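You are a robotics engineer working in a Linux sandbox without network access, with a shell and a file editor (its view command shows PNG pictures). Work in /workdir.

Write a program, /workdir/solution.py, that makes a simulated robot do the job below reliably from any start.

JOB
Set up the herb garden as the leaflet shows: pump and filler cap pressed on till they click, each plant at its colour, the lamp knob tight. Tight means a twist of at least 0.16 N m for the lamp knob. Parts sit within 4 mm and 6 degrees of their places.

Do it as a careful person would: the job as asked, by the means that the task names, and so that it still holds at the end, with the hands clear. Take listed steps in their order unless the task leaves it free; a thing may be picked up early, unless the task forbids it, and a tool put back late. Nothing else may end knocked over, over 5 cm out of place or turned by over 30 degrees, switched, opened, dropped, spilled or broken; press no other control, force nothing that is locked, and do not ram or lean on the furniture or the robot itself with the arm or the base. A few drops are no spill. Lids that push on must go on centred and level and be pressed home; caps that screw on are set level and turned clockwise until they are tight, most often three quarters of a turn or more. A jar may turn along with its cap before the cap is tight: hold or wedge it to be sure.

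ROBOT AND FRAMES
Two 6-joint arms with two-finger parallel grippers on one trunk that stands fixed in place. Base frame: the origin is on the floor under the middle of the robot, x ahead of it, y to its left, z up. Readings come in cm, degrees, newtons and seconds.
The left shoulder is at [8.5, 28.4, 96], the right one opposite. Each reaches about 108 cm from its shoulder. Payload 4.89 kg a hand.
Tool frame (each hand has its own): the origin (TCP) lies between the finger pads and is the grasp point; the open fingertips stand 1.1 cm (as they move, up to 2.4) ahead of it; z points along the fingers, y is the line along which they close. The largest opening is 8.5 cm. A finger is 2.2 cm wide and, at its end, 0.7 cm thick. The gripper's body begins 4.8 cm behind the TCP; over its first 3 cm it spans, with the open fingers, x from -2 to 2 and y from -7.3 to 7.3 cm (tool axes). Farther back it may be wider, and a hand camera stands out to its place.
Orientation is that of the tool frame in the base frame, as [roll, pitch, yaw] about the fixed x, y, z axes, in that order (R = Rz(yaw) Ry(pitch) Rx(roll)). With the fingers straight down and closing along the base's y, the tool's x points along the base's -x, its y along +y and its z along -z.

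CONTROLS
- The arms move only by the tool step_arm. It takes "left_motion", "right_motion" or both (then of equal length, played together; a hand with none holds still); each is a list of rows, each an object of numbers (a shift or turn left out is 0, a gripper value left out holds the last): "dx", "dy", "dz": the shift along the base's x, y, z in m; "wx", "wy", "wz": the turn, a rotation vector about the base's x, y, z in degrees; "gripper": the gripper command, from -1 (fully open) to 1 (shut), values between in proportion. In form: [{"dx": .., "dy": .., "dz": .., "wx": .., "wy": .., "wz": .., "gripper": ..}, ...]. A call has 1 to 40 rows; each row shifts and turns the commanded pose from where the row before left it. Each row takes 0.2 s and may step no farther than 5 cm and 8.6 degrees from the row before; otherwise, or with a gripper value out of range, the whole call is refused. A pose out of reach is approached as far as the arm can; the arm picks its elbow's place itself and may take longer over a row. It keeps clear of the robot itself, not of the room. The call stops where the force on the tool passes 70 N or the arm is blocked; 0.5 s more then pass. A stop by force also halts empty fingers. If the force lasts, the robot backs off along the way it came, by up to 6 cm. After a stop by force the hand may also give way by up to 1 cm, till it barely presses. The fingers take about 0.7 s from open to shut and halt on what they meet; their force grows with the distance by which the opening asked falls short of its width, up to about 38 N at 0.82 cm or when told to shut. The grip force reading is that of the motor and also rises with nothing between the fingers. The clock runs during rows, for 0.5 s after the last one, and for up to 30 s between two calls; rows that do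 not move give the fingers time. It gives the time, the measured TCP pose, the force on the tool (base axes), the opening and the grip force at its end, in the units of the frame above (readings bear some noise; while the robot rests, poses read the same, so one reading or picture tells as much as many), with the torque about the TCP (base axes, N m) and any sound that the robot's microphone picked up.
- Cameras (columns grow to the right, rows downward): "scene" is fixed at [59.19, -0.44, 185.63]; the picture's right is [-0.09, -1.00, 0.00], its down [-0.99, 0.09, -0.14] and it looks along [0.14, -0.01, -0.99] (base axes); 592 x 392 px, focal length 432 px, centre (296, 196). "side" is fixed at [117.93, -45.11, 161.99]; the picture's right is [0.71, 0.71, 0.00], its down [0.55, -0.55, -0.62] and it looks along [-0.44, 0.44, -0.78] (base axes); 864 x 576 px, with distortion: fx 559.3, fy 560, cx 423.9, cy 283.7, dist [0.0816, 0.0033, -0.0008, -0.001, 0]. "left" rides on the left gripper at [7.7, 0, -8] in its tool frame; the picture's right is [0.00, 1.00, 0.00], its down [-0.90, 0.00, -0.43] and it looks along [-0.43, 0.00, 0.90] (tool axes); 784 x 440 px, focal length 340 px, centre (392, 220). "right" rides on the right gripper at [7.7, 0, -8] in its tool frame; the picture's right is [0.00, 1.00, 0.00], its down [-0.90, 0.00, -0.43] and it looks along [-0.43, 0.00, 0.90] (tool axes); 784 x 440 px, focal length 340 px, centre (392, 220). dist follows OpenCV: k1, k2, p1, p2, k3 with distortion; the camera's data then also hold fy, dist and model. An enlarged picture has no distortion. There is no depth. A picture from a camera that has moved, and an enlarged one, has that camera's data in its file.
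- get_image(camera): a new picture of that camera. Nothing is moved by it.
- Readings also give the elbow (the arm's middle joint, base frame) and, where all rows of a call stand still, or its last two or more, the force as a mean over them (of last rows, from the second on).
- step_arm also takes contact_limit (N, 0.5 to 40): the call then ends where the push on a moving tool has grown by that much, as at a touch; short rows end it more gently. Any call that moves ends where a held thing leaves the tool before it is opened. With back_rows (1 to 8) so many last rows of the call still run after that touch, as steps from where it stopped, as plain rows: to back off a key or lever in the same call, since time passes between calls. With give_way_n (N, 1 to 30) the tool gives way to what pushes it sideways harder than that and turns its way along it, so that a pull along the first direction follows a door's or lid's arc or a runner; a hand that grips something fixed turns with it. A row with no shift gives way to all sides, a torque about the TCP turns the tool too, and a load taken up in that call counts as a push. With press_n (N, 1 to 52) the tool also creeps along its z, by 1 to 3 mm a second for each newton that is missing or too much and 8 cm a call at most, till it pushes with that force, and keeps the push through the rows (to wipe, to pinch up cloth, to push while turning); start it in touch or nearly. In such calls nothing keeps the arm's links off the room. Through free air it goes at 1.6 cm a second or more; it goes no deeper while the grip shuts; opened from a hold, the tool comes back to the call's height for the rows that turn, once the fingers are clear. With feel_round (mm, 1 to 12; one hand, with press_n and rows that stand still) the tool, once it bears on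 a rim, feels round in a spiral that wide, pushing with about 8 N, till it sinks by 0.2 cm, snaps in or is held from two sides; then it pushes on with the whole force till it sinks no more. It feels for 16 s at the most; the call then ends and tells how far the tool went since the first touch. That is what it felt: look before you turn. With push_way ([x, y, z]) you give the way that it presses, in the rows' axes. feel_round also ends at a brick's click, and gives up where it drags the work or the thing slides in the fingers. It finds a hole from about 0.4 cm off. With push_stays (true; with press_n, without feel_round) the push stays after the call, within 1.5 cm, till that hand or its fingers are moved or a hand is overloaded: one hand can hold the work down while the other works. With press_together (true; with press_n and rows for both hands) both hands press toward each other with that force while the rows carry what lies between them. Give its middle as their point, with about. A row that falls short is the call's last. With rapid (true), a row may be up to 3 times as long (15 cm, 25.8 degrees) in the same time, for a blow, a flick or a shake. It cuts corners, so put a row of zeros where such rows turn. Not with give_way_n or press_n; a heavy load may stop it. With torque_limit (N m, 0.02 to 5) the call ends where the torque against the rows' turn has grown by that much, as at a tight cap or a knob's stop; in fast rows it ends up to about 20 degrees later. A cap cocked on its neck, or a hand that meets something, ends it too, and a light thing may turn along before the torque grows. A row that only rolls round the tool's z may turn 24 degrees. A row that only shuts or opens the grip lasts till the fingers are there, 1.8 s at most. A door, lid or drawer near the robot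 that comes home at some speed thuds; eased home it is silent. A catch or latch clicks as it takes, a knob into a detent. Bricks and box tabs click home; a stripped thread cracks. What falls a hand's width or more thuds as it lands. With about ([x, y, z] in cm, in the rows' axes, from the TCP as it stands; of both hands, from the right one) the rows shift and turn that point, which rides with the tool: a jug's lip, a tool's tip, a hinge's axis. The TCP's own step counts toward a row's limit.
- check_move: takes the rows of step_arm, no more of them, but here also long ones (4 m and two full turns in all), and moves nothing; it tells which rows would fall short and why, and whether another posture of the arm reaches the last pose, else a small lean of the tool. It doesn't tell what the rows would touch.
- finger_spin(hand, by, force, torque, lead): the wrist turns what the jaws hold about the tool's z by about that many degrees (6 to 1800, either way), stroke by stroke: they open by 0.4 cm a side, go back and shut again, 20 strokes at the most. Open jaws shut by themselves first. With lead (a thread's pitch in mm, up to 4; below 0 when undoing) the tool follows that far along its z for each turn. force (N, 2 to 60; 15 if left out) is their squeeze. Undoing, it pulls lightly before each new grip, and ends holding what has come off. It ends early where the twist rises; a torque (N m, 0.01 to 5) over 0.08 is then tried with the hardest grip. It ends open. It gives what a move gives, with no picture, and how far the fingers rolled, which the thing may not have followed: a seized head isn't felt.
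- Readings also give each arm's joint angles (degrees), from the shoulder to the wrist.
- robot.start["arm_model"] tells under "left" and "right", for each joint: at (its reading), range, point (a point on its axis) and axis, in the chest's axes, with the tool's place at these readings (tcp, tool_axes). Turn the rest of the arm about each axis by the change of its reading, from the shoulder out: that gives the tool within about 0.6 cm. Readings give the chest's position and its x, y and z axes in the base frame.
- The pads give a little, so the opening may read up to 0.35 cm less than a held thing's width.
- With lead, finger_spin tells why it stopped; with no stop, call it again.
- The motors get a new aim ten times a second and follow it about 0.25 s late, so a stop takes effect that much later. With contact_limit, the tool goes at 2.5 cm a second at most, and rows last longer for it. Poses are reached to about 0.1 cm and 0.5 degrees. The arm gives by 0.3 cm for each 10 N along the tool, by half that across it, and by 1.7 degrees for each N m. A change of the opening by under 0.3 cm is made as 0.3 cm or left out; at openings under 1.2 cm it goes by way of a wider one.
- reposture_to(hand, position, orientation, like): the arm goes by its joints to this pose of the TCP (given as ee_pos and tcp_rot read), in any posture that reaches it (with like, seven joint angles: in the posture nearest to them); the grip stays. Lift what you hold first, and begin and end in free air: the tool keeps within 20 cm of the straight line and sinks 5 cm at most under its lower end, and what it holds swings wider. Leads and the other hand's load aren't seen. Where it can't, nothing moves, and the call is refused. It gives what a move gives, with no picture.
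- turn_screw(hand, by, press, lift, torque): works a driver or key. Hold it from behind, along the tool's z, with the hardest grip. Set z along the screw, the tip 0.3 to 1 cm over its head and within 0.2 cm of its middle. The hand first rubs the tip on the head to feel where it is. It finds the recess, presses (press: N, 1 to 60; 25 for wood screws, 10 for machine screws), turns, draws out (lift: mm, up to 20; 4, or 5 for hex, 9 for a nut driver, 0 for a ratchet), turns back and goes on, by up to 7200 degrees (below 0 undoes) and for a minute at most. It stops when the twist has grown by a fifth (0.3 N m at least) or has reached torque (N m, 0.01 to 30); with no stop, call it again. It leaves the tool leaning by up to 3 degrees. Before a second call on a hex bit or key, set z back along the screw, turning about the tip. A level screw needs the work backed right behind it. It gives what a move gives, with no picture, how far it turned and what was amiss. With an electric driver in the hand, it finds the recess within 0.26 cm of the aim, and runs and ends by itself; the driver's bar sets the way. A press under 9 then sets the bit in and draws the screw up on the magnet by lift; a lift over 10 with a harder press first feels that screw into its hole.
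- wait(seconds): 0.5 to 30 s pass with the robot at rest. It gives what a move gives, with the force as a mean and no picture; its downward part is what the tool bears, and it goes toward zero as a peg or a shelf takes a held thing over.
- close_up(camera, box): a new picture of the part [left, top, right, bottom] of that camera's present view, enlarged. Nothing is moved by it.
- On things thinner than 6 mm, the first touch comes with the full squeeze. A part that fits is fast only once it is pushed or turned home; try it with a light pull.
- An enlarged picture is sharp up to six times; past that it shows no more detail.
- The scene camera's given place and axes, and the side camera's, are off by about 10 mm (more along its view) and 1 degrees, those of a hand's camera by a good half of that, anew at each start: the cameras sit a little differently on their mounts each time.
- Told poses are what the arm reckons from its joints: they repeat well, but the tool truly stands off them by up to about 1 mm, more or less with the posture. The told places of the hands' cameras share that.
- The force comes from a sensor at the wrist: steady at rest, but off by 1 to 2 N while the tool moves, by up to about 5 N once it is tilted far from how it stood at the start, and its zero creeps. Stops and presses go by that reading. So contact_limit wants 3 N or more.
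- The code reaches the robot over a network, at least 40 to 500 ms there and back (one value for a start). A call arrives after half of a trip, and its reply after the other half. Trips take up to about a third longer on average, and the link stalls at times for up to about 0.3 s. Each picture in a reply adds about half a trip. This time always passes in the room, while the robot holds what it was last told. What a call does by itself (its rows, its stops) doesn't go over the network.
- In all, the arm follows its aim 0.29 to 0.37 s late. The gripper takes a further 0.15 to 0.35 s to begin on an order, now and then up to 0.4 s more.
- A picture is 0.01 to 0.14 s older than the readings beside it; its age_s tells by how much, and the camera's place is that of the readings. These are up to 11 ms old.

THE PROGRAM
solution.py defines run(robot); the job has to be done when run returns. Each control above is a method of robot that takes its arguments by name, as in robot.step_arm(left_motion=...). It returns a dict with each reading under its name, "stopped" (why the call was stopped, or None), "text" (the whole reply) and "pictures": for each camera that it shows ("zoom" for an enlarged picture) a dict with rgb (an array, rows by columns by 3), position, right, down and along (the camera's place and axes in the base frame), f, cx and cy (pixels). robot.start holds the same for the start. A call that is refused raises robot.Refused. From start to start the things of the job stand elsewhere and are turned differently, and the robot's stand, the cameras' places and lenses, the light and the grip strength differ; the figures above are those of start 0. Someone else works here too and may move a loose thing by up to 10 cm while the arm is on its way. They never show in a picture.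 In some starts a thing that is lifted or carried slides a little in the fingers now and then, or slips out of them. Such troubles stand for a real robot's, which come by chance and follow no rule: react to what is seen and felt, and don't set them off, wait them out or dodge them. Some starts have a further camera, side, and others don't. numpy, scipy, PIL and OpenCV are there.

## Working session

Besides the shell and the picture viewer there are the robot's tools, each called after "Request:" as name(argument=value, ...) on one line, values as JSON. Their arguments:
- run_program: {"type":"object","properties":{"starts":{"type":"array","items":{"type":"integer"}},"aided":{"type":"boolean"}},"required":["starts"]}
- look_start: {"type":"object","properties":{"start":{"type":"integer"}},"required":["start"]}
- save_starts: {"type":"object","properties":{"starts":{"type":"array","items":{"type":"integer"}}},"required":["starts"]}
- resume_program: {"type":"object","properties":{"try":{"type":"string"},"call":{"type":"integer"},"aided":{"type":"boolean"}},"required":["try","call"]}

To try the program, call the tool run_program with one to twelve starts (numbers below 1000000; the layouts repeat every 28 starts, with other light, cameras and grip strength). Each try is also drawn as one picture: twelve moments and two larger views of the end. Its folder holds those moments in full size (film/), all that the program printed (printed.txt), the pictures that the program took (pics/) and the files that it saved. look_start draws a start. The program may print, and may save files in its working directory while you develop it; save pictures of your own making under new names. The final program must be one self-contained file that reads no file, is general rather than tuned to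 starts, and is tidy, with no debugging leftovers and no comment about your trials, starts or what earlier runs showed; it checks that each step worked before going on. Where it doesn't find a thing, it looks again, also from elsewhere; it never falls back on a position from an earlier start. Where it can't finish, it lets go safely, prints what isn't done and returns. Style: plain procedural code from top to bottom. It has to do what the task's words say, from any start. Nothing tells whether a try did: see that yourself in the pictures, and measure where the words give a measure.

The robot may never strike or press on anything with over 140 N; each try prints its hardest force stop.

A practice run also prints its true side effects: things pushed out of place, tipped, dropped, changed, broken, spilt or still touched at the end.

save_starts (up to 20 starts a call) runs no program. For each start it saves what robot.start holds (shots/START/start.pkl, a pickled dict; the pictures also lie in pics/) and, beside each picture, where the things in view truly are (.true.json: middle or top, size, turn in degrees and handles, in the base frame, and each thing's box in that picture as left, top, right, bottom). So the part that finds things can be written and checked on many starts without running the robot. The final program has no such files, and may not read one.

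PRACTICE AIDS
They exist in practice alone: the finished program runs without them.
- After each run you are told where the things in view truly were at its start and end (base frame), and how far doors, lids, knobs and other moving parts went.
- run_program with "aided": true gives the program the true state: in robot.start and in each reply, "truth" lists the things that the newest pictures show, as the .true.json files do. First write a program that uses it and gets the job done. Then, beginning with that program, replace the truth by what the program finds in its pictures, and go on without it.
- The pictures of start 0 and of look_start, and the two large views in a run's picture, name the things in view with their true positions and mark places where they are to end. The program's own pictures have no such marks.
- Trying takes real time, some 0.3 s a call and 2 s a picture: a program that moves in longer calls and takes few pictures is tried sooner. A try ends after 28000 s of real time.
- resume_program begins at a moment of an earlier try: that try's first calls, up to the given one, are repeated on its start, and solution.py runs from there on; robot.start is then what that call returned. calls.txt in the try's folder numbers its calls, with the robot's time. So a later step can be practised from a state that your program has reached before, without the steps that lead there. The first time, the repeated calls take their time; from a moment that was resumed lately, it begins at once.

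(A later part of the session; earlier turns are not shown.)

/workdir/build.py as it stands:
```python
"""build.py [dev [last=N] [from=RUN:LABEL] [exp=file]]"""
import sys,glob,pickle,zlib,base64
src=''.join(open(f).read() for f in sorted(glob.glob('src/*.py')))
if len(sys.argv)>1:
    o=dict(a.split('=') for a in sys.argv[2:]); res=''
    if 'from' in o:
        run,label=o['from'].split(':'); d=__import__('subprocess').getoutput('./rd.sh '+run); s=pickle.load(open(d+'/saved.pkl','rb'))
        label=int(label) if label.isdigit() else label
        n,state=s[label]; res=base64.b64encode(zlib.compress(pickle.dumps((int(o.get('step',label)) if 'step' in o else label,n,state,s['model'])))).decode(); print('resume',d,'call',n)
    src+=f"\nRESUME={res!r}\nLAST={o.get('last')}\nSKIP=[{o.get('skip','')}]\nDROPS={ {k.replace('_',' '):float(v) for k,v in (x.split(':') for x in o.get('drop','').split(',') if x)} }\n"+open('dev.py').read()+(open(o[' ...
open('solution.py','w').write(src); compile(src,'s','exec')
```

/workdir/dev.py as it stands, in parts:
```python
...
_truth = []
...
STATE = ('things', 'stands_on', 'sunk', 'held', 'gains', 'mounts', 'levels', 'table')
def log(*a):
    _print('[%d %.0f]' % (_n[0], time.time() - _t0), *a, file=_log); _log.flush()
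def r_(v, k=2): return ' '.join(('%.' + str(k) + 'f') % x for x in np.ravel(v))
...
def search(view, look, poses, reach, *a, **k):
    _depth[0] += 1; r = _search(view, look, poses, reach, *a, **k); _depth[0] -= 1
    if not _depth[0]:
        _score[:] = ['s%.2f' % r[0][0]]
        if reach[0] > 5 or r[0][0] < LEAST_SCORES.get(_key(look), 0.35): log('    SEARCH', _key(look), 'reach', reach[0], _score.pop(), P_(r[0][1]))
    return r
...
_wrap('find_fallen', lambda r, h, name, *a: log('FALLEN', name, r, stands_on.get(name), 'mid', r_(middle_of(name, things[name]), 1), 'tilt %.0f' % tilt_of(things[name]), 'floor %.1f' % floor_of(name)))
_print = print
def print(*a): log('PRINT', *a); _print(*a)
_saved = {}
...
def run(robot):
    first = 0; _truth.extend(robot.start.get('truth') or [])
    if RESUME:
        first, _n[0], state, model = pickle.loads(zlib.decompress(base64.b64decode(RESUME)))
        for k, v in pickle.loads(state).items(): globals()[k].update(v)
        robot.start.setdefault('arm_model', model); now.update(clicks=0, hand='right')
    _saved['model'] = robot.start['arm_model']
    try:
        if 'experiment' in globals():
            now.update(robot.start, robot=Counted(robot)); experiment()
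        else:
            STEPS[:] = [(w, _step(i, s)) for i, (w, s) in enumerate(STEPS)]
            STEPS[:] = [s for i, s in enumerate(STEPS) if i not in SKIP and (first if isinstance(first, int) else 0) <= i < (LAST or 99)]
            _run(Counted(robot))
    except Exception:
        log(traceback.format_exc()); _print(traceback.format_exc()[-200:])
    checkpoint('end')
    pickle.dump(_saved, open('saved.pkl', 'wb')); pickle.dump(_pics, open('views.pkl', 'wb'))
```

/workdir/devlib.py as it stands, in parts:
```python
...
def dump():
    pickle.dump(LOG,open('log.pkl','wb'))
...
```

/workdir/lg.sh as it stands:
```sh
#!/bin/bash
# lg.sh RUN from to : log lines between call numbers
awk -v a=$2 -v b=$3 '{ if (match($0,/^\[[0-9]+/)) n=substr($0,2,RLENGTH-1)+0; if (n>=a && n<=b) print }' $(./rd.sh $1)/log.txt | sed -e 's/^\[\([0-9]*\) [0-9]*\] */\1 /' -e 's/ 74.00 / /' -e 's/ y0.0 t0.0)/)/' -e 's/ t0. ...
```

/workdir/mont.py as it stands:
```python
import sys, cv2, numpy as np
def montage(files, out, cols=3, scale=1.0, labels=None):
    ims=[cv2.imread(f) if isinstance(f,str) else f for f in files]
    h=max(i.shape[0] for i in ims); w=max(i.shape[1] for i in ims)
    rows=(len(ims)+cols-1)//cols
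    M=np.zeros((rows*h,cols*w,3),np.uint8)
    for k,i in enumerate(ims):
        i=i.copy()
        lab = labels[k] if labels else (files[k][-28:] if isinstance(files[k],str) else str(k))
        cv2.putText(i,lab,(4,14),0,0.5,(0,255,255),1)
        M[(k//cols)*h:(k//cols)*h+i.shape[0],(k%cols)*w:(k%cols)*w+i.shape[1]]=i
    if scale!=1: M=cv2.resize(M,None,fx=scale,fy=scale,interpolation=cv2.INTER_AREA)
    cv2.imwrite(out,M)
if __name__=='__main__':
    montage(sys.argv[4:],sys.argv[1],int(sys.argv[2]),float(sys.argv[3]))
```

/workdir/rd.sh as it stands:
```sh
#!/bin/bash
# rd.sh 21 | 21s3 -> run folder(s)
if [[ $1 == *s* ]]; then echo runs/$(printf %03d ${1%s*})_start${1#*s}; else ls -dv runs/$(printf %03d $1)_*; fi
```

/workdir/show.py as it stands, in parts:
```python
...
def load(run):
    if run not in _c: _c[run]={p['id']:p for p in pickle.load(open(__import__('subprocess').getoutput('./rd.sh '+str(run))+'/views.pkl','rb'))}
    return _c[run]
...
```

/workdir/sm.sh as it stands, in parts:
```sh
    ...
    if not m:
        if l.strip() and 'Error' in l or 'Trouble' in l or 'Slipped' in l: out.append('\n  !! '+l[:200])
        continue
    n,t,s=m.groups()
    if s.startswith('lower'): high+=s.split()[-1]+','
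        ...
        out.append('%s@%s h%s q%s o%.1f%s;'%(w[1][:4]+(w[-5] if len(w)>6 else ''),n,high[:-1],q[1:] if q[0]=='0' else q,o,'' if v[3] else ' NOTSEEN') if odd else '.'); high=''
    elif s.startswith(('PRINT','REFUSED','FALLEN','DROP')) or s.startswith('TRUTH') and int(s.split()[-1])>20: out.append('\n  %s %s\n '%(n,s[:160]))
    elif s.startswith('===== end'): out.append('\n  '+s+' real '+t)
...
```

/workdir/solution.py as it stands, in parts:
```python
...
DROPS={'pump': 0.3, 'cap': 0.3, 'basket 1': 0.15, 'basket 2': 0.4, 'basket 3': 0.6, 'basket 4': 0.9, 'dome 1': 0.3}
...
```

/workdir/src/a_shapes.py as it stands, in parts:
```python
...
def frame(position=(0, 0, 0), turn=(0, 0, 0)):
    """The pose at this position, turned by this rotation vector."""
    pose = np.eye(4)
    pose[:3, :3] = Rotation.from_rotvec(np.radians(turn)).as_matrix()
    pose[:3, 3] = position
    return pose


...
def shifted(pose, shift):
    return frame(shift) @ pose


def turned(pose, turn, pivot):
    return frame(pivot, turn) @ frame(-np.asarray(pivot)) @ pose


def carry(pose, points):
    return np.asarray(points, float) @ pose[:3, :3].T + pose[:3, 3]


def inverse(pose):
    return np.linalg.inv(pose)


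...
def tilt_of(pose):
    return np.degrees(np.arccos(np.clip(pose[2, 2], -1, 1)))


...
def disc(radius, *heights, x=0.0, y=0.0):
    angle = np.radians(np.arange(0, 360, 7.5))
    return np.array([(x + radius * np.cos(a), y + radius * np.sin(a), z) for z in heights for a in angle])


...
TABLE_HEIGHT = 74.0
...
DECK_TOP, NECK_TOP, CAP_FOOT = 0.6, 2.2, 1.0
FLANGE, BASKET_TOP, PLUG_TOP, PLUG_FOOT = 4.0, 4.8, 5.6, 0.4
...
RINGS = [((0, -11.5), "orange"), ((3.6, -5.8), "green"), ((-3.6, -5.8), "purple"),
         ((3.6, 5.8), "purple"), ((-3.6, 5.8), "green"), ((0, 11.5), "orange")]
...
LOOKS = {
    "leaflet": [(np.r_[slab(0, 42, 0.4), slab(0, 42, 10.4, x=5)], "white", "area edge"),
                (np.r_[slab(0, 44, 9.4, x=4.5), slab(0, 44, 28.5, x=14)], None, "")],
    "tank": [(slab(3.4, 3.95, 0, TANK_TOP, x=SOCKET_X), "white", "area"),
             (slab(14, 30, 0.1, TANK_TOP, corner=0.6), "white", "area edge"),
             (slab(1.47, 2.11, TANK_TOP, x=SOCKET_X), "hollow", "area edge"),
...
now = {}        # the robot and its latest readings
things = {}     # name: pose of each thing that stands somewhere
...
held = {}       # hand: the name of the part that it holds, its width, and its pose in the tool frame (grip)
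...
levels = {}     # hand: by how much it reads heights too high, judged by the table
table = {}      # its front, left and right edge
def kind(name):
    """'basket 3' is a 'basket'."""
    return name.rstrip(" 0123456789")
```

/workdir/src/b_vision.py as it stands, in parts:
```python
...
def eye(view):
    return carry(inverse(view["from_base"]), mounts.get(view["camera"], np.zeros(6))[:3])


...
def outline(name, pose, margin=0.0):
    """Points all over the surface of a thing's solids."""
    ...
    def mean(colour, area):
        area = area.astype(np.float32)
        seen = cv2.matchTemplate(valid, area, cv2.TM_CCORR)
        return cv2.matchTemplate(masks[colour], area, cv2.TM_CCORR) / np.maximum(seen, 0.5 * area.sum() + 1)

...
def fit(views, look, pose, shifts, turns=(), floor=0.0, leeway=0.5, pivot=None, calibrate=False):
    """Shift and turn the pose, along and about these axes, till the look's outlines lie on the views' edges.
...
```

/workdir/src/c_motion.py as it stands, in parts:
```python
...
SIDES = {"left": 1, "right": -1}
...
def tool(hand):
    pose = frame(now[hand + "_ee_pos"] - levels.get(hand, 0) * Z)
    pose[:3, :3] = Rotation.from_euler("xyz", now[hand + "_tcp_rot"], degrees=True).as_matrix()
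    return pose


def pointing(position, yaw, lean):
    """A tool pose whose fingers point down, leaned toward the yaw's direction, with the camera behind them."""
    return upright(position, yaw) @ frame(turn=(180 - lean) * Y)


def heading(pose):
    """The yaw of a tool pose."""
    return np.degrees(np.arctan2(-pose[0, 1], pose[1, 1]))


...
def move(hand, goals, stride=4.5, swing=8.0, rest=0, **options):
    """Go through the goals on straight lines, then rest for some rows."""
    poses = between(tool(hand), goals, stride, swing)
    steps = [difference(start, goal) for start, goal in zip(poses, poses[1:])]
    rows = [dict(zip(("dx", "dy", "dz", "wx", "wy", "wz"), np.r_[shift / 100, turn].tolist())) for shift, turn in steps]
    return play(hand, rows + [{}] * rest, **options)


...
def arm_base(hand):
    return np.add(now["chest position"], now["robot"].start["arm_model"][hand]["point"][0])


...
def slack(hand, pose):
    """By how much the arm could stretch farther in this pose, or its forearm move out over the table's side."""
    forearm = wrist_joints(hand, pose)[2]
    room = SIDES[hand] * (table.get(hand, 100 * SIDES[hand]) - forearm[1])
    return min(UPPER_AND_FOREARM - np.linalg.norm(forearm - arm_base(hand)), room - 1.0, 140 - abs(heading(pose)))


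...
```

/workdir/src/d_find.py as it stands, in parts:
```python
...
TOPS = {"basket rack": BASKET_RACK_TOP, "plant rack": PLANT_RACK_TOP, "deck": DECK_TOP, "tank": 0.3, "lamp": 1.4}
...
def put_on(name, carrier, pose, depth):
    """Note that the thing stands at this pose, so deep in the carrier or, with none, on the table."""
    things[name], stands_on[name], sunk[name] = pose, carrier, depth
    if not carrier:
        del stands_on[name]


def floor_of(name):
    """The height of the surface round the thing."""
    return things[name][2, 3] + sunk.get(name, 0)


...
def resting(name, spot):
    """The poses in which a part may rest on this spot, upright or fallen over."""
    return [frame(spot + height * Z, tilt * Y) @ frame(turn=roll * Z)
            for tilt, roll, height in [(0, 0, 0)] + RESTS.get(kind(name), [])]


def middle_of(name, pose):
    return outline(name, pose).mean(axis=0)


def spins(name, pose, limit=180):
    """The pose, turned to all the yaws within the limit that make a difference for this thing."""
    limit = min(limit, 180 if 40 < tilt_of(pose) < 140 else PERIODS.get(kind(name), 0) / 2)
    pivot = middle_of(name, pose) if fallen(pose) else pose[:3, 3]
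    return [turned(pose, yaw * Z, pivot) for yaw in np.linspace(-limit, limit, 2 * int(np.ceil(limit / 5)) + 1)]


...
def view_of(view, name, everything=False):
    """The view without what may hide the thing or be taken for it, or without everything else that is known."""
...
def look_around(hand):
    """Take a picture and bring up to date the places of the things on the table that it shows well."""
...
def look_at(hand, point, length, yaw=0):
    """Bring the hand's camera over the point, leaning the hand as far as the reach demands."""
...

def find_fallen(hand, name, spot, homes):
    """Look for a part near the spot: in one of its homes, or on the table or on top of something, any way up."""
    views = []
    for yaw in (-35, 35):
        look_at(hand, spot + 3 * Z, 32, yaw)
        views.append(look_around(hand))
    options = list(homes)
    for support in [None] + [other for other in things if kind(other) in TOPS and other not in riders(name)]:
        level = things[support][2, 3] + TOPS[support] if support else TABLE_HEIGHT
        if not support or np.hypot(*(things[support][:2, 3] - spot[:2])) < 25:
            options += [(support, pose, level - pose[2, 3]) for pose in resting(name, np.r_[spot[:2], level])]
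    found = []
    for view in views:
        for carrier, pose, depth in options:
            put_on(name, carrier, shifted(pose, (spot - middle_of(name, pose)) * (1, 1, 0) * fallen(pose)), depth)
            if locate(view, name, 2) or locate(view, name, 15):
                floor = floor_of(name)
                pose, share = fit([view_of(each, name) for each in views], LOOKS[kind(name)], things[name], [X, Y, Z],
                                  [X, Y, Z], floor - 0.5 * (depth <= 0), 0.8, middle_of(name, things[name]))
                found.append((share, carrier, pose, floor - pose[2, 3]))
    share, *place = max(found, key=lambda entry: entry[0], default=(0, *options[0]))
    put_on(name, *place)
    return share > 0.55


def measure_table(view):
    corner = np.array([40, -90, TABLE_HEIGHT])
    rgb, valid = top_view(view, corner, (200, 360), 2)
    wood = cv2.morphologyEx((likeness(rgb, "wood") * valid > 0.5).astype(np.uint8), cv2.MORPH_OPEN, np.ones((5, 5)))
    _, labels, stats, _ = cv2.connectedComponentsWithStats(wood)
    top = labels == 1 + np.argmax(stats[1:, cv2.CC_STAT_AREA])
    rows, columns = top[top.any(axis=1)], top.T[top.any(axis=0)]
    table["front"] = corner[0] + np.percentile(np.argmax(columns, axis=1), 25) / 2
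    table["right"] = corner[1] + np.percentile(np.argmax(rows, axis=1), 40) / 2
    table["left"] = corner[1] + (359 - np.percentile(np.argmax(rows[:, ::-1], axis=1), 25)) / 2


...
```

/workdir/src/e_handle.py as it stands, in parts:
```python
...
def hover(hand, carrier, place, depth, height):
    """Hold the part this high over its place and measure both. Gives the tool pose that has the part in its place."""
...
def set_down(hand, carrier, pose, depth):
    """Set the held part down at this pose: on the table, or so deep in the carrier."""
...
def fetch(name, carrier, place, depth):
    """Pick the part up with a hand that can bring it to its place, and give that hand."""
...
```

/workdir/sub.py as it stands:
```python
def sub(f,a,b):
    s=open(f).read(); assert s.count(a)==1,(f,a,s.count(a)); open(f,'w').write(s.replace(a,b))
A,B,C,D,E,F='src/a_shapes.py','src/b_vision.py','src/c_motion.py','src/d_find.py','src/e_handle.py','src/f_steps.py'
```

```bash
cd /workdir && python3 - <<'EOF'
from sub import *
s=open(D).read()
i=s.index('def find_fallen('); j=s.index('def measure_table(')
s=s[:i]+'''def support_at(point):
    """The highest thing on whose top a part may lie at this point, or None for the table."""
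    for name in sorted(set(TOPS) & set(things), key=lambda name: -things[name][2, 3] - TOPS[name]):
        local, body = carry(inverse(things[name]), point)[:2], outline(name, np.eye(4))[:, :2]
        if np.all(local > body.min(axis=0)) and np.all(local < body.max(axis=0)):
            return name
    return None


def guesses(views, name, spot, homes):
    """The ways in which a part may lie near the spot, fitted to the views: each a merit, carrier, pose and depth."""
    look, options = LOOKS[kind(name)], [(*home, True) for home in homes]
    for support in {support_at(point) for radius in (0, 5, 10, 15) for point in spot + disc(radius, 0)} - {name}:
        level = things[support][2, 3] + TOPS[support] if support else TABLE_HEIGHT
        options += [(support, pose, level - pose[2, 3], False) for pose in resting(name, np.r_[spot[:2], level])]
    for carrier, start, depth, at_home in options:
        put_on(name, carrier, shifted(start, (spot - middle_of(name, start)) * (1, 1, 0)), depth)
        floor, poses = floor_of(name), spins(name, things[name])
        found = [entry for view in views for entry in search(view_of(view, name, True), look, poses, (14, 14), floor, count=2)]
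        found = [entry for entry in found if at_home or support_at(middle_of(name, entry[1])) == carrier]
        for pose in [pose for _, pose in sorted(found, key=lambda entry: -entry[0])[:3]] + [start] * at_home:
            things[name] = pose
            clear = [view_of(view, name) for view in views]
            for shifts, turns, handicap in (([X, Y], [Z], 0.0), ([X, Y, Z], [X, Y, Z], 0.2)):
                pose, share = fit(clear, look, pose, shifts, turns, floor, 0.8, middle_of(name, pose))
                score = np.mean([search(view, look, [pose], (0, 0), floor)[0][0] for view in clear])
                yield share + score - handicap, carrier, pose, floor - pose[2, 3]


def find_fallen(hand, name, spot, homes):
    """Look for a part near the spot: in one of its homes, or on the table or on top of something, any way up."""
    views = []
    for yaw in (-60, 0, 60):
        look_at(hand, spot + 3 * Z, 30, yaw)
        views.append(look_around(hand))
    merit, *place = max(guesses(views, name, spot, homes), key=lambda entry: entry[0])
    put_on(name, *place)
    return merit > 0.9


'''+s[j:]
open(D,'w').write(s)
s=open('dev.py').read()
s=s.replace('''def log(*a):
''','''_quiet = [0]
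def log(*a):
    if _quiet[0]: return
''')
s=s.replace('''_print = print
''','''_guesses = guesses; _cases = []
def guesses(views, name, spot, homes):
    _cases.append(pickle.dumps(dict(ids=[v['id'] for v in views], name=name, spot=spot, homes=homes, state={k: globals()[k] for k in STATE}, truth=_truth[-8:])))
    _quiet[0] = 1; t = time.time()
    try: r = sorted(_guesses(views, name, spot, homes), key=lambda e: -e[0])
    finally: _quiet[0] = 0
    log('GUESS', '%.0fs' % (time.time() - t), ' | '.join('%.2f %s %s t%.0f' % (m, c, r_(middle_of(name, p), 1), tilt_of(p)) for m, c, p, d in r[:3]))
    return r
_install = install
def install(name, *a):
    try: return _install(name, *a)
    except Trouble as e:
        if not KEEP: raise
        log('PRINT gave up', name)
        if held: set_down(now['hand'], *held[now['hand']]['origin'])
KEEP = bool(DROPS)
_print = print
''')
s=s.replace("pickle.dump(_saved, open('saved.pkl', 'wb'));","pickle.dump(_saved, open('saved.pkl', 'wb')); pickle.dump(_cases, open('cases.pkl', 'wb'));")
open('dev.py','w').write(s)
s=open('sm.sh').read()
s=s.replace("('PRINT','REFUSED','FALLEN','DROP')","('PRINT','REFUSED','GUESS','DROP')").replace("out.append('\\n  %s %s\\n '%(n,s[:160]))","out.append('\\n  %s %s'%(n,s[:170])) if s!=last else 0; last=s").replace("hold=''\n","hold=''; last=''\n")
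open('sm.sh','w').write(s)
EOF
cat show.py; python3 -c "
import json;print(json.load(open('shots/0/pics/'+[f for f in __import__('os').listdir('shots/0/pics') if 'true' in f][0]))[:3])" | cut -c1-700
python3 build.py dev from=25s11:5 last=8 drop=basket_1:.15,basket_2:.3,basket_3:.45,basket_4:.6,basket_5:.75,basket_6:.9
```

```text
"""show.py RUN id id ... [cols=3] [scale=.8] [crop=l,t,r,b] [plain=1] -> v/a.png"""
import sys,glob,pickle
exec(''.join(open(f).read() for f in sorted(glob.glob('src/*.py'))))
from mont import montage
_c={}
def load(run):
    if run not in _c: _c[run]={p['id']:p for p in pickle.load(open(__import__('subprocess').getoutput('./rd.sh '+str(run))+'/views.pkl','rb'))}
    return _c[run]
def restore(p):
    for k,v in pickle.loads(p['state']).items(): globals()[k].clear(); globals()[k].update(v)
    now.update(p['now']); v=make_view(p['camera'],{**p['shown'],'rgb':cv2.imdecode(p['jpg'],1)}); return v
def overlay(view,items,k=1,mask=True):
    im=np.clip((np.maximum(view['rgb'][:,:,::-1],0)/255)**.8*290,0,255).astype(np.uint8).copy()
    if mask: im[view['free']==0]=im[view['free']==0]//2+np.array([50,0,0],np.uint8)
    im=cv2.resize(im,None,fx=k,fy=k,interpolation=cv2.INTER_CUBIC)
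    for look,pose,floor in items:
        for pts,c,use in pieces(LOOKS[look] if isinstance(look,str) else look,pose,floor):
            if use: cv2.polylines(im,[np.round(cv2.convexHull((np.clip(project(view,carry(pose,pts))+.5,-3000,3000)*k-.5).astype(np.float32))*16).astype(np.int32)],True,(0,0,255),1,cv2.LINE_AA,4)
    return im
if __name__=='__main__':
    o=dict(a.split('=') for a in sys.argv[2:] if '=' in a); ids=[a for a in sys.argv[2:] if '=' not in a]; ims=[]
    k=int(o.get('k',1))
    for i in ids:
        run,j=i.split(':') if ':' in i else (sys.argv[1],i)
        p=load(run)[int(j)]; v=restore(p); im=overlay(v,[] if 'plain' in o else [d for d in p['drawn'] if d[0] in LOOKS],k,'plain' not in o)
        if 'crop' in o: l,t,r,b=[int(x)*k for x in o['crop'].split(',')]; im=im[t:b,l:r]
        ims.append(im)
    montage(ims,o.get('out','v/a.png'),int(o.get('cols',3)),float(o.get('scale',.7)),ids)
resume runs/025_start11 call 131Traceback (most recent call last):
  File "<string>", line 2, in <module>
    import json;print(json.load(open('shots/0/pics/'+[f for f in __import__('os').listdir('shots/0/pics') if 'true' in f][0]))[:3])
                      ~~~~~~~~~~~~~~~~~~~~~~~~~~~~~~~~~~~~~~~~~~~~~~~~~~~~~~~~~~~~~~~~~~~~~~~~~~~~~~~~~~~~~~~~~~~~~~~~~~~~~~~~^^^^
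KeyError: slice(None, 3, None)
```

Request:
resume_program(try="025_start11", call=131, aided=true)

```text
start 11: the program ran to its end; ended at 1325 s after 256 calls; force stops 0; side effects: none; picture: runs/026_start11/film.png
truly, at the start (base frame, cm): garden tank middle [87.8, 1.8, 78.1], turned -88.0 degrees; planting deck middle [68.5, 2.2, 75.1], turned -91.0 degrees; grow basket middle [74.3, 40.8, 76.9], turned -113.0 degrees; purple basil seedling middle [96.4, 41.8, 78.8], turned -70.0 degrees; grow basket middle [72.0, 35.1, 76.9], turned -113.0 degrees; purple basil seedling middle [94.9, 28.1, 78.8], turned -20.0 degrees; grow basket middle [69.6, 29.3, 76.9], turned -113.0 degrees; rosemary seedling middle [100.7, 30.2, 79.9], turned 30.0 degrees; grow basket middle [80.1, 38.4, 76.9], turned -113.0 degrees; rosemary seedling middle [92.8, 33.9, 79.9], turned 80.0 degrees; grow basket middle [77.7, 32.7, 76.9], turned -113.0 degrees; seed plug middle [90.6, 39.7, 77.2], turned 130.0 degrees; grow basket middle [75.3, 27.0, 76.9], turned -113.0 degrees; seed plug middle [98.6, 36.0, 77.2], turned -180.0 degrees; clear dome middle [93.4, -17.8, 75.8], turned -96.0 degrees; clear dome middle [90.7, -24.9, 75.8], turned -112.0 degrees
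truly, at the end (base frame, cm): garden tank middle [71.9, 2.6, 78.1], turned -90.0 degrees; planting deck middle [70.1, 2.7, 82.5], turned -90.0 degrees; grow basket middle [66.5, 8.4, 80.5], turned -108.0 degrees; purple basil seedling middle [96.4, 41.8, 78.8], turned -70.0 degrees; grow basket middle [66.6, -3.1, 80.5], turned -126.0 degrees; purple basil seedling middle [94.9, 28.1, 78.8], turned -20.0 degrees; grow basket middle [70.1, -8.9, 80.5], turned -54.0 degrees; rosemary seedling middle [100.7, 30.2, 79.9], turned 30.0 degrees; grow basket middle [75.3, 20.2, 75.4], turned -163.0 degrees; rosemary seedling middle [92.8, 33.9, 79.9], turned 80.0 degrees; grow basket middle [69.1, 22.0, 75.4], turned -55.0 degrees; seed plug middle [90.6, 39.7, 77.2], turned 130.0 degrees; grow basket middle [73.7, -3.1, 80.5], turned -133.0 degrees; seed plug middle [98.6, 36.0, 77.2], turned -180.0 degrees; clear dome middle [93.4, -17.8, 75.8], turned -96.0 degrees; clear dome middle [90.7, -24.9, 75.8], turned -112.0 degrees
basket 1: dropped for practice
basket 2: dropped for practice
basket 3: dropped for practice
basket 4: dropped for practice
basket 4: no hand can bring the basket 4 to its place
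basket 4: no hand can bring the basket 4 to its place
basket 4: no hand can bring the basket 4 to its place
basket 4: no hand can bring the basket 4 to its place
basket 4: no hand can bring the basket 4 to its place
basket 4: no hand can bring the basket 4 to its place
basket 4: no hand can bring the basket 4 to its place
basket 5: dropped for practice
basket 6: dropped for practice
basket 6: it is not where it was
basket 6: it is not where it was
basket 6: the left arm did not get where it was sent
basket 6: it is not where it was
basket 6: it is not where it was
basket 6: it is not where it was

    try: r = sorted(_guesses(views, name, spot, homes), key=lambda e: -e[0])
             ~~~~~~^^^^^^^^^^^^^^^^^^^^^^^^^^^^^^^^^^^^^^^^^^^^^^^^^^^^^^^^^
RuntimeError: generator raised StopIteration
```

```bash
cd /workdir && ./sm.sh 26
```

```text
== runs/026_start11

  138 DROP basket 1 row 2 of 17 
  139 PRINT basket 1: dropped for practice 
  148 GUESS 16s 1.87 basket rack 69.5 29.3 77.2 t0 | 1.86 basket rack 69.5 29.3 77.2 t0 | 1.86 basket rack 69.5 29.3 77.2 t0 . 
  169 DROP basket 2 row 3 of 15 
  170 PRINT basket 2: dropped for practice 
  179 GUESS 17s 1.83 basket rack 75.2 26.9 77.2 t0 | 1.83 basket rack 75.2 26.9 77.2 t0 | 1.83 basket rack 75.2 26.9 77.2 t0 . 
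  199 DROP basket 3 row 6 of 18 
  200 PRINT basket 3: dropped for practice 
  209 GUESS 19s 1.75 basket rack 70.7 26.1 81.2 t0 | 1.75 basket rack 70.7 26.1 81.2 t0 | 1.75 basket rack 70.7 26.1 81.2 t0 . 
  229 DROP basket 4 row 6 of 13 
  230 PRINT basket 4: dropped for practice 
  235 TRUTH grow basket [70.5, 21.1, 75.4] -63.0 tilt 81 
  239 GUESS 21s 1.70 None 70.1 20.8 75.5 t79 | 1.70 None 70.1 20.8 75.5 t79 | 1.69 None 70.1 20.8 75.5 t79 
  239 PRINT basket 4: no hand can bring the basket 4 to its place 
  245 PRINT gave up basket 4 
  252 DROP basket 5 row 9 of 16 
  253 PRINT basket 5: dropped for practice 
  262 GUESS 15s 1.76 deck 68.0 15.2 84.8 t0 | 1.76 deck 68.0 15.2 84.8 t0 | 1.75 deck 68.0 15.2 84.8 t0 . 
  282 DROP basket 6 row 12 of 17 
  283 PRINT basket 6: dropped for practice 
  288 TRUTH grow basket [75.4, 20.2, 75.4] -164.0 tilt 81 
  288 TRUTH grow basket [69.1, 22.0, 75.4] -55.0 tilt 81 
  292 GUESS 15s 1.66 None 75.2 20.4 75.5 t79 | 1.66 None 75.2 20.4 75.5 t79 | 1.66 None 75.2 20.4 75.5 t79 
  301 PRINT basket 6: it is not where it was 
  308 GUESS 14s 1.59 None 75.2 20.4 75.5 t79 | 1.59 None 75.2 20.4 75.5 t79 | 1.59 None 75.2 20.4 75.5 t79 
  317 PRINT basket 6: it is not where it was 
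  324 GUESS 15s 1.57 None 75.2 20.5 75.5 t79 | 1.57 None 75.2 20.5 75.5 t79 | 1.57 None 75.2 20.5 75.5 t79 
  332 PRINT basket 6: the left arm did not get where it was sent 
  335 TRUTH grow basket [75.4, 20.1, 78.0] -162.0 tilt 80 
  348 PRINT basket 6: it is not where it was 
  355 GUESS 16s 1.61 None 75.1 20.5 75.5 t79 | 1.61 None 75.1 20.5 75.5 t79 | 1.58 None 75.1 20.5 75.5 t79 
  364 PRINT basket 6: it is not where it was 
  371 GUESS 23s 1.61 None 75.1 20.5 75.5 t79 | 1.61 None 75.1 20.5 75.5 t79 | 1.61 None 75.1 20.5 75.5 t79 
  380 PRINT basket 6: it is not where it was 
  !! RuntimeError: generator raised StopIteration 
  ===== end call 387 t 1324.7 real 1218
```

```bash
cd /workdir && ./lg.sh 26s11 293 301 130 | grep -v "fit \(deck\|tank\|plant\|basket rack\)"; ./lg.sh 26s11 329 341 170 | grep -v "fit \(deck\|tank\|plant\|basket rack\)"; python3 show.py 26s11 235 239 288 295 297 331 cols=2 scale=.8
```

```text
293 . 1 l 68.60 11.58 97.29 y60.2 l0.1 F -0.2 -0.9 -0.1 M 0.11 -0.01 0.00 w 4.65  
294 . 24 l 74.41 22.96 85.12 y-74.2 l19.3 F -0.1 -0.1 -0.9 M -0.03 -0.03 0.02 w 4.65  
295 fit basket  (70.90 23.30 75.03 y-144.9 t79.4) q1.00 d -0.01 -0.03 0.00
295 fit basket  (75.94 17.78 75.03 y105.8 t79.4) q0.00 d 0.00 0.00 0.00
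295 fit basket s0.52 (75.94 18.03 75.03 y105.8 t79.4) q0.00 d 0.00 0.00 0.00
295 fit basket  (75.94 17.78 75.03 y105.8 t79.4) q0.00 d 0.00 0.00 0.00
295 SEARCH basket reach 13 s0.73 (75.94 17.91 75.03 y105.8 t79.4)
295 fit basket  (75.94 17.91 75.03 y105.8 t79.4) q0.00 d 0.00 0.00 0.00
295 fit basket  (75.94 17.78 75.03 y105.8 t79.4) q0.00 d 0.00 0.00 0.00
295 fit basket s0.52 (75.94 18.03 75.03 y105.8 t79.4) q0.00 d 0.00 0.00 0.00
295 fit basket  (75.94 17.78 75.03 y105.8 t79.4) q0.00 d 0.00 0.00 0.00
295 SEARCH basket reach 13 s0.73 (75.94 17.91 75.03 y105.8 t79.4)
295 fit basket  (75.94 17.91 75.03 y105.8 t79.4) q0.00 d 0.00 0.00 0.00
296 . 16 l 71.64 20.46 97.56 y-0.1 l0.4 F -0.7 -0.9 0.2 M 0.12 -0.07 0.01 w 4.65  
297 fit basket  (75.94 17.78 75.03 y105.8 t79.4) q0.00 d 0.00 0.00 0.00
297 fit basket s0.51 (75.94 17.91 75.03 y105.8 t79.4) q0.00 d 0.00 0.00 0.00
297 fit basket  (75.94 17.78 75.03 y105.8 t79.4) q0.00 d 0.00 0.00 0.00
297 SEARCH basket reach 15 s0.79 (75.94 17.78 75.03 y105.8 t79.4)
297 fit basket  (75.94 17.78 75.03 y105.8 t79.4) q0.00 d 0.00 0.00 0.00
298 . 11 l 72.99 17.70 97.69 y49.9 l0.3 F -1.0 -0.7 -0.4 M 0.08 -0.11 0.01 w 4.65  
299 fit basket  (75.94 17.78 75.03 y105.8 t79.4) q0.00 d 0.00 0.00 0.00
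299 fit basket s0.38 (75.94 17.91 75.03 y105.8 t79.4) q0.00 d 0.00 0.00 0.00
299 fit basket  (75.94 17.78 75.03 y105.8 t79.4) q0.00 d 0.00 0.00 0.00
299 SEARCH basket reach 15 s0.76 (75.94 17.91 75.03 y105.8 t79.4)
299 fit basket  (75.94 17.91 75.03 y105.8 t79.4) q0.00 d 0.00 0.00 0.00
300 . 17 l 72.99 23.16 97.63 y-49.8 l0.3 F -0.5 -1.6 0.0 M 0.20 -0.06 0.01 w 4.65  
301 fit basket  (75.94 17.78 75.03 y105.8 t79.4) q0.00 d 0.00 0.00 0.00
301 fit basket s0.54 (75.94 17.91 75.03 y105.8 t79.4) q0.00 d 0.00 0.00 0.00
301 fit basket  (75.94 17.78 75.03 y105.8 t79.4) q0.00 d 0.00 0.00 0.00
301 SEARCH basket reach 15 s0.80 (75.94 17.78 75.03 y105.8 t79.4)
301 fit basket  (75.94 17.78 75.03 y105.8 t79.4) q0.00 d 0.00 0.00 0.00
301 PRINT basket 6: it is not where it was
329 . 19 l 75.19 20.22 77.05 y-73.3 l19.4 F 0.0 -0.1 -0.7 M -0.04 0.02 0.02 w 4.65 {'contact_limit': 7} 
330 . 1 l 75.19 20.22 77.08 y-73.3 l19.3 F 0.1 -0.7 0.4 M 0.07 0.00 0.03 w 2.75  
330 HOLD basket 6 75.19 20.22 77.05 y-73 l19 slack 21.3 w 2.75
331 . 2 l 75.16 20.20 78.28 y-73.3 l19.4 F 0.0 -0.4 -1.6 M -0.02 0.00 0.01 w 2.75  
332 . 40 l 83.59 13.10 88.68 y6.6 l19.4 F 0.0 -1.6 0.1 M 0.25 0.03 -0.04 w 2.75  left hand out of reach, approached as far as the arm can: row 19 (row 19: joint 3 at its 
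332 PRINT basket 6: the left arm did not get where it was sent
333 . 4 l 81.63 13.43 91.69 y6.5 l19.4 F 0.0 -1.0 -0.5 M 0.17 0.06 -0.01 w 2.75  
334 . 21 l 75.34 20.14 79.57 y-73.2 l19.3 F 0.3 -0.5 0.0 M 0.07 0.06 0.02 w 2.75  
335 TRUTH grow basket [75.4, 20.1, 78.0] -162.0 tilt 80
335 fit basket  (75.99 17.82 77.52 y-71.7 t79.4) q0.47 d -0.06 0.06 0.00
335 fit basket  (77.08 19.93 75.86 y-112.8 t48.0) q0.50 d 1.09 2.11 -1.66
335 grip -1.68 0.00 2.73 part (76.05 17.76 77.52 y-71.7 t79.4)
336 . 3 l 75.21 20.28 78.29 y-73.7 l19.1 F -0.4 -0.6 -0.2 M 0.06 -0.03 0.04 w 2.75  
337 . 17 l 75.35 20.28 77.08 y-73.7 l19.7 F 0.1 -0.7 -0.1 M 0.02 0.00 0.04 w 2.75 {'contact_limit': 4} STOP 15 (left) as much as was asked; the commanded pose now lies on
337 lower: high by 0.00
338 . 1 l 75.35 20.28 77.07 y-73.7 l19.7 F 0.1 -0.4 -0.7 M 0.00 0.03 0.02 w 3.73  
339 . 9 l 74.62 22.80 84.64 y-73.7 l19.7 F -0.3 -0.8 -0.9 M 0.05 -0.03 0.02 w 3.73  
340 . 1 l 74.63 22.80 84.63 y-73.7 l19.7 F 0.0 -0.7 -0.9 M 0.03 0.01 0.01 w 4.6  
341 . 5 l 74.48 22.90 84.68 y-73.7 l19.3 F 0.2 -0.5 -0.7 M 0.01 0.04 0.01 w 4.6  Traceback (most recent call last):
  File "/workdir/show.py", line 25, in <module>
    p=load(run)[int(j)]; v=restore(p); im=overlay(v,[] if 'plain' in o else [d for d in p['drawn'] if d[0] in LOOKS],k,'plain' not in o)
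      ~~~~~~~~~^^^^^^^^
KeyError: 331
```

View /workdir/v/a.png

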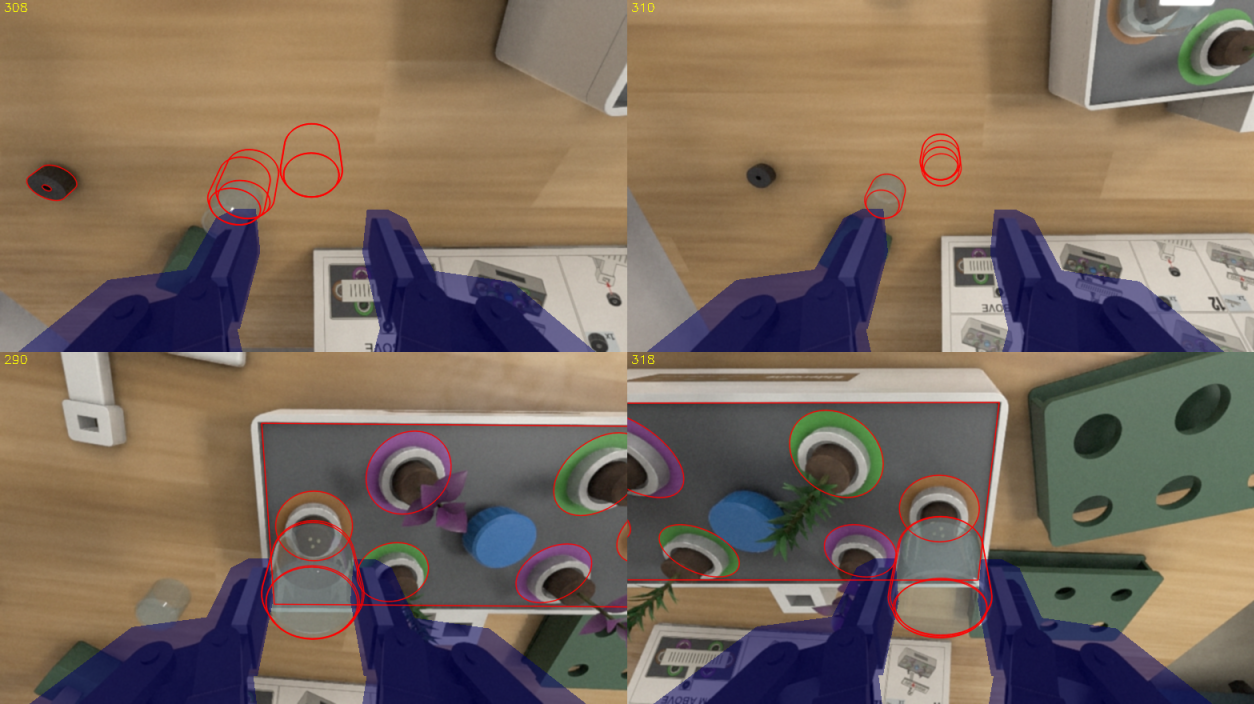

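```bash
cd /workdir && ./lg.sh 26s11 332 332 400 | head -1; python3 show.py 26s11 235 239 295 297 299 335 cols=2 scale=.8 plain=1
```

```text
332 . 40 l 83.59 13.10 88.68 y6.6 l19.4 F 0.0 -1.6 0.1 M 0.25 0.03 -0.04 w 2.75  left hand out of reach, approached as far as the arm can: row 19 (row 19: joint 3 at its end (1 is at the shoulder); short by 0.7 cm and 5.0 degrees)
```

View /workdir/v/a.png

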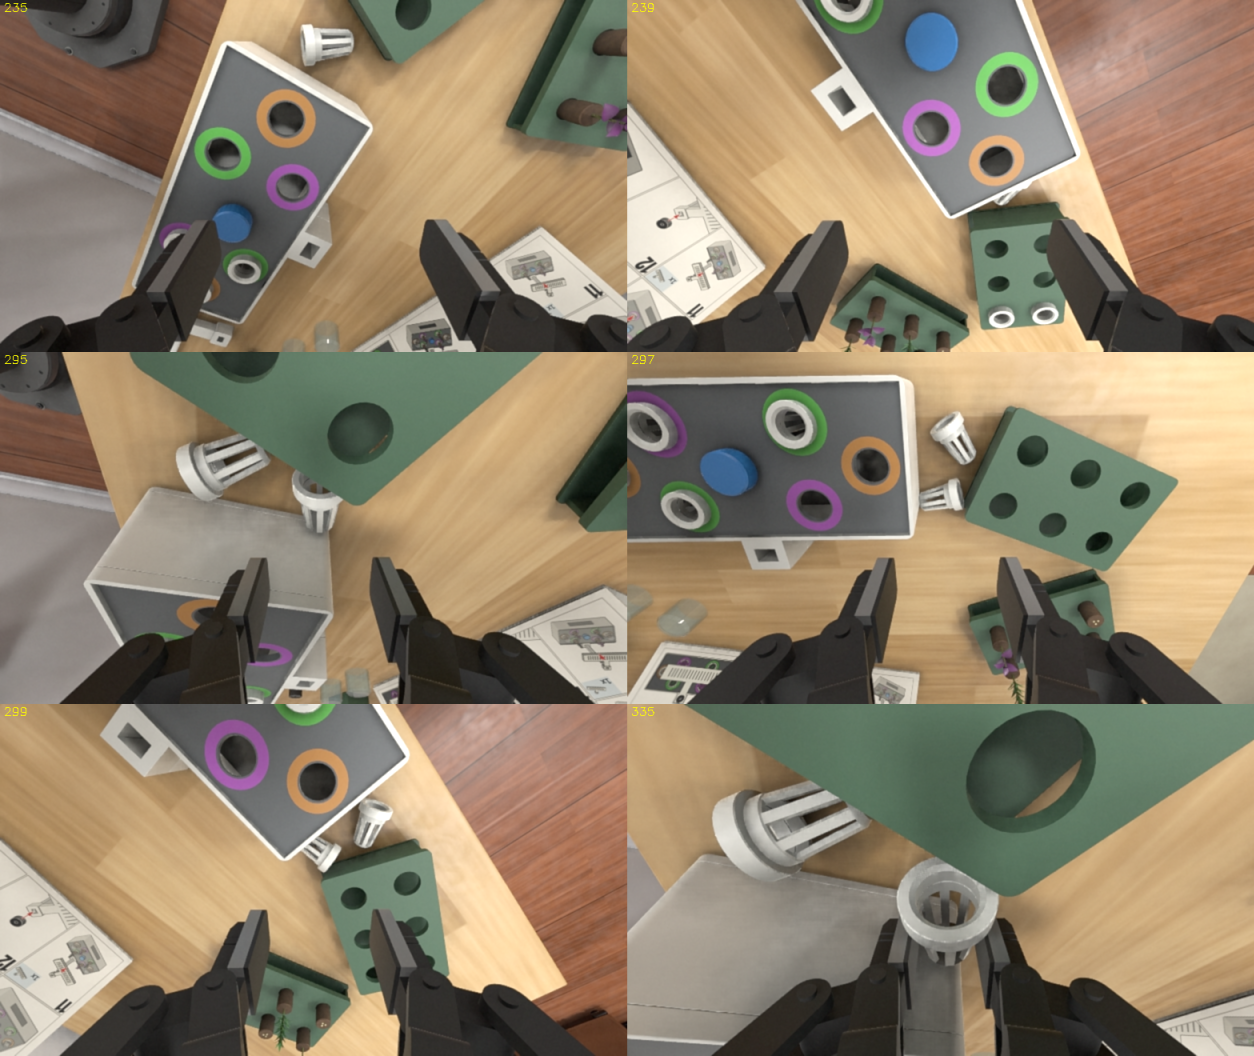

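```bash
cd /workdir && cat > fake.py <<'EOF'
"""kinematic stand-in: plan recoveries offline"""
import sys,time,copy,pickle,subprocess,glob
exec(open('show.py').read().split("if __name__")[0])
class R: start=pickle.load(open('shots/0/start.pkl','rb'))
trace=[]
def setpose(h,T):
    now[h+'_ee_pos']=T[:3,3]+levels.get(h,0)*Z; now[h+'_tcp_rot']=Rotation.from_matrix(T[:3,:3]).as_euler('xyz',degrees=True)
def command(control,**a):
    h='left' if 'left_motion' in a else 'right'; T=tool(h); s=99
    for r in a[h+'_motion']:
        T=shifted(turned(T,[r.get(k,0) for k in('wx','wy','wz')],T[:3,3]),[100*r.get(k,0) for k in('dx','dy','dz')]); s=min(s,slack(h,T))
        if 'gripper' in r: now[h+'_width']=max((1-r['gripper'])*4.25,0)
    if len(a[h+'_motion'])>3: trace.append((h[0],len(a[h+'_motion']),round(s,1),np.round(T[:3,3]).tolist(),round(heading(T)),round(180-tilt_of(T))))
    setpose(h,T); return {'stopped':None}
_so=set_opening; _cg=choose_grip; _w=[0]
def choose_grip(*a):
    r=_cg(*a)
    if r: _w[0]=r[1]
    return r
def set_opening(h,o): _so(h,o or _w[0])
picture=lambda h:None; see=lambda h,n:0; measure_grip=lambda h,v:None; find=lambda h,n,v:v; locate=lambda *a:True
def lower(h,g,height,force=4): move(h,[g]); return 0
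def load_state(run,label):
    d=subprocess.getoutput('./rd.sh '+run); s=pickle.load(open(d+'/saved.pkl','rb'))
    for k,v in pickle.loads(s[label][1]).items(): globals()[k].clear(); globals()[k].update(v)
    R.start['arm_model']=s['model']; now.update({k:v for k,v in R.start.items()},robot=R,hand='left')
    for h in SIDES: setpose(h,pointing(arm_base(h)*(1,.75,1)+(37,0,8),0,0)); now[h+'_width']=8.5
    trace.clear()
EOF
cat > t12.py <<'EOF'
exec(open('fake.py').read())
load_state('26s11','basket 5')
p=load('26s11')[297]
for k,v in pickle.loads(p['state']).items(): globals()[k].clear(); globals()[k].update(v)
(x,y),_=RINGS[3]
t=time.time()
try:
    h=fetch('basket 6','deck',frame((*RINGS[5][0],DECK_TOP-FLANGE)),FLANGE); hover(h,'deck',frame((*RINGS[5][0],DECK_TOP-FLANGE)),FLANGE,6)
except Trouble as e: print(e)
print(time.time()-t)
for t in trace: print(t)
EOF
python3 t12.py
```

```text
5.45788049697876
('l', 16, np.float64(19.0), [74.0, 23.0, 85.0], -74, 19)
('l', 19, np.float64(19.8), [75.0, 20.0, 77.0], -74, 19)
('l', 40, np.float64(-5.0), [92.0, 6.0, 80.0], 90, 60)
('l', 8, np.float64(4.8), [92.0, 13.0, 81.0], 90, 60)
('l', 25, np.float64(-5.8), [91.0, 4.0, 88.0], 0, 10)
('l', 19, np.float64(1.8), [92.0, 4.0, 81.0], 0, 10)
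('l', 19, np.float64(0.3), [70.0, 14.0, 91.0], 90, 10)
```

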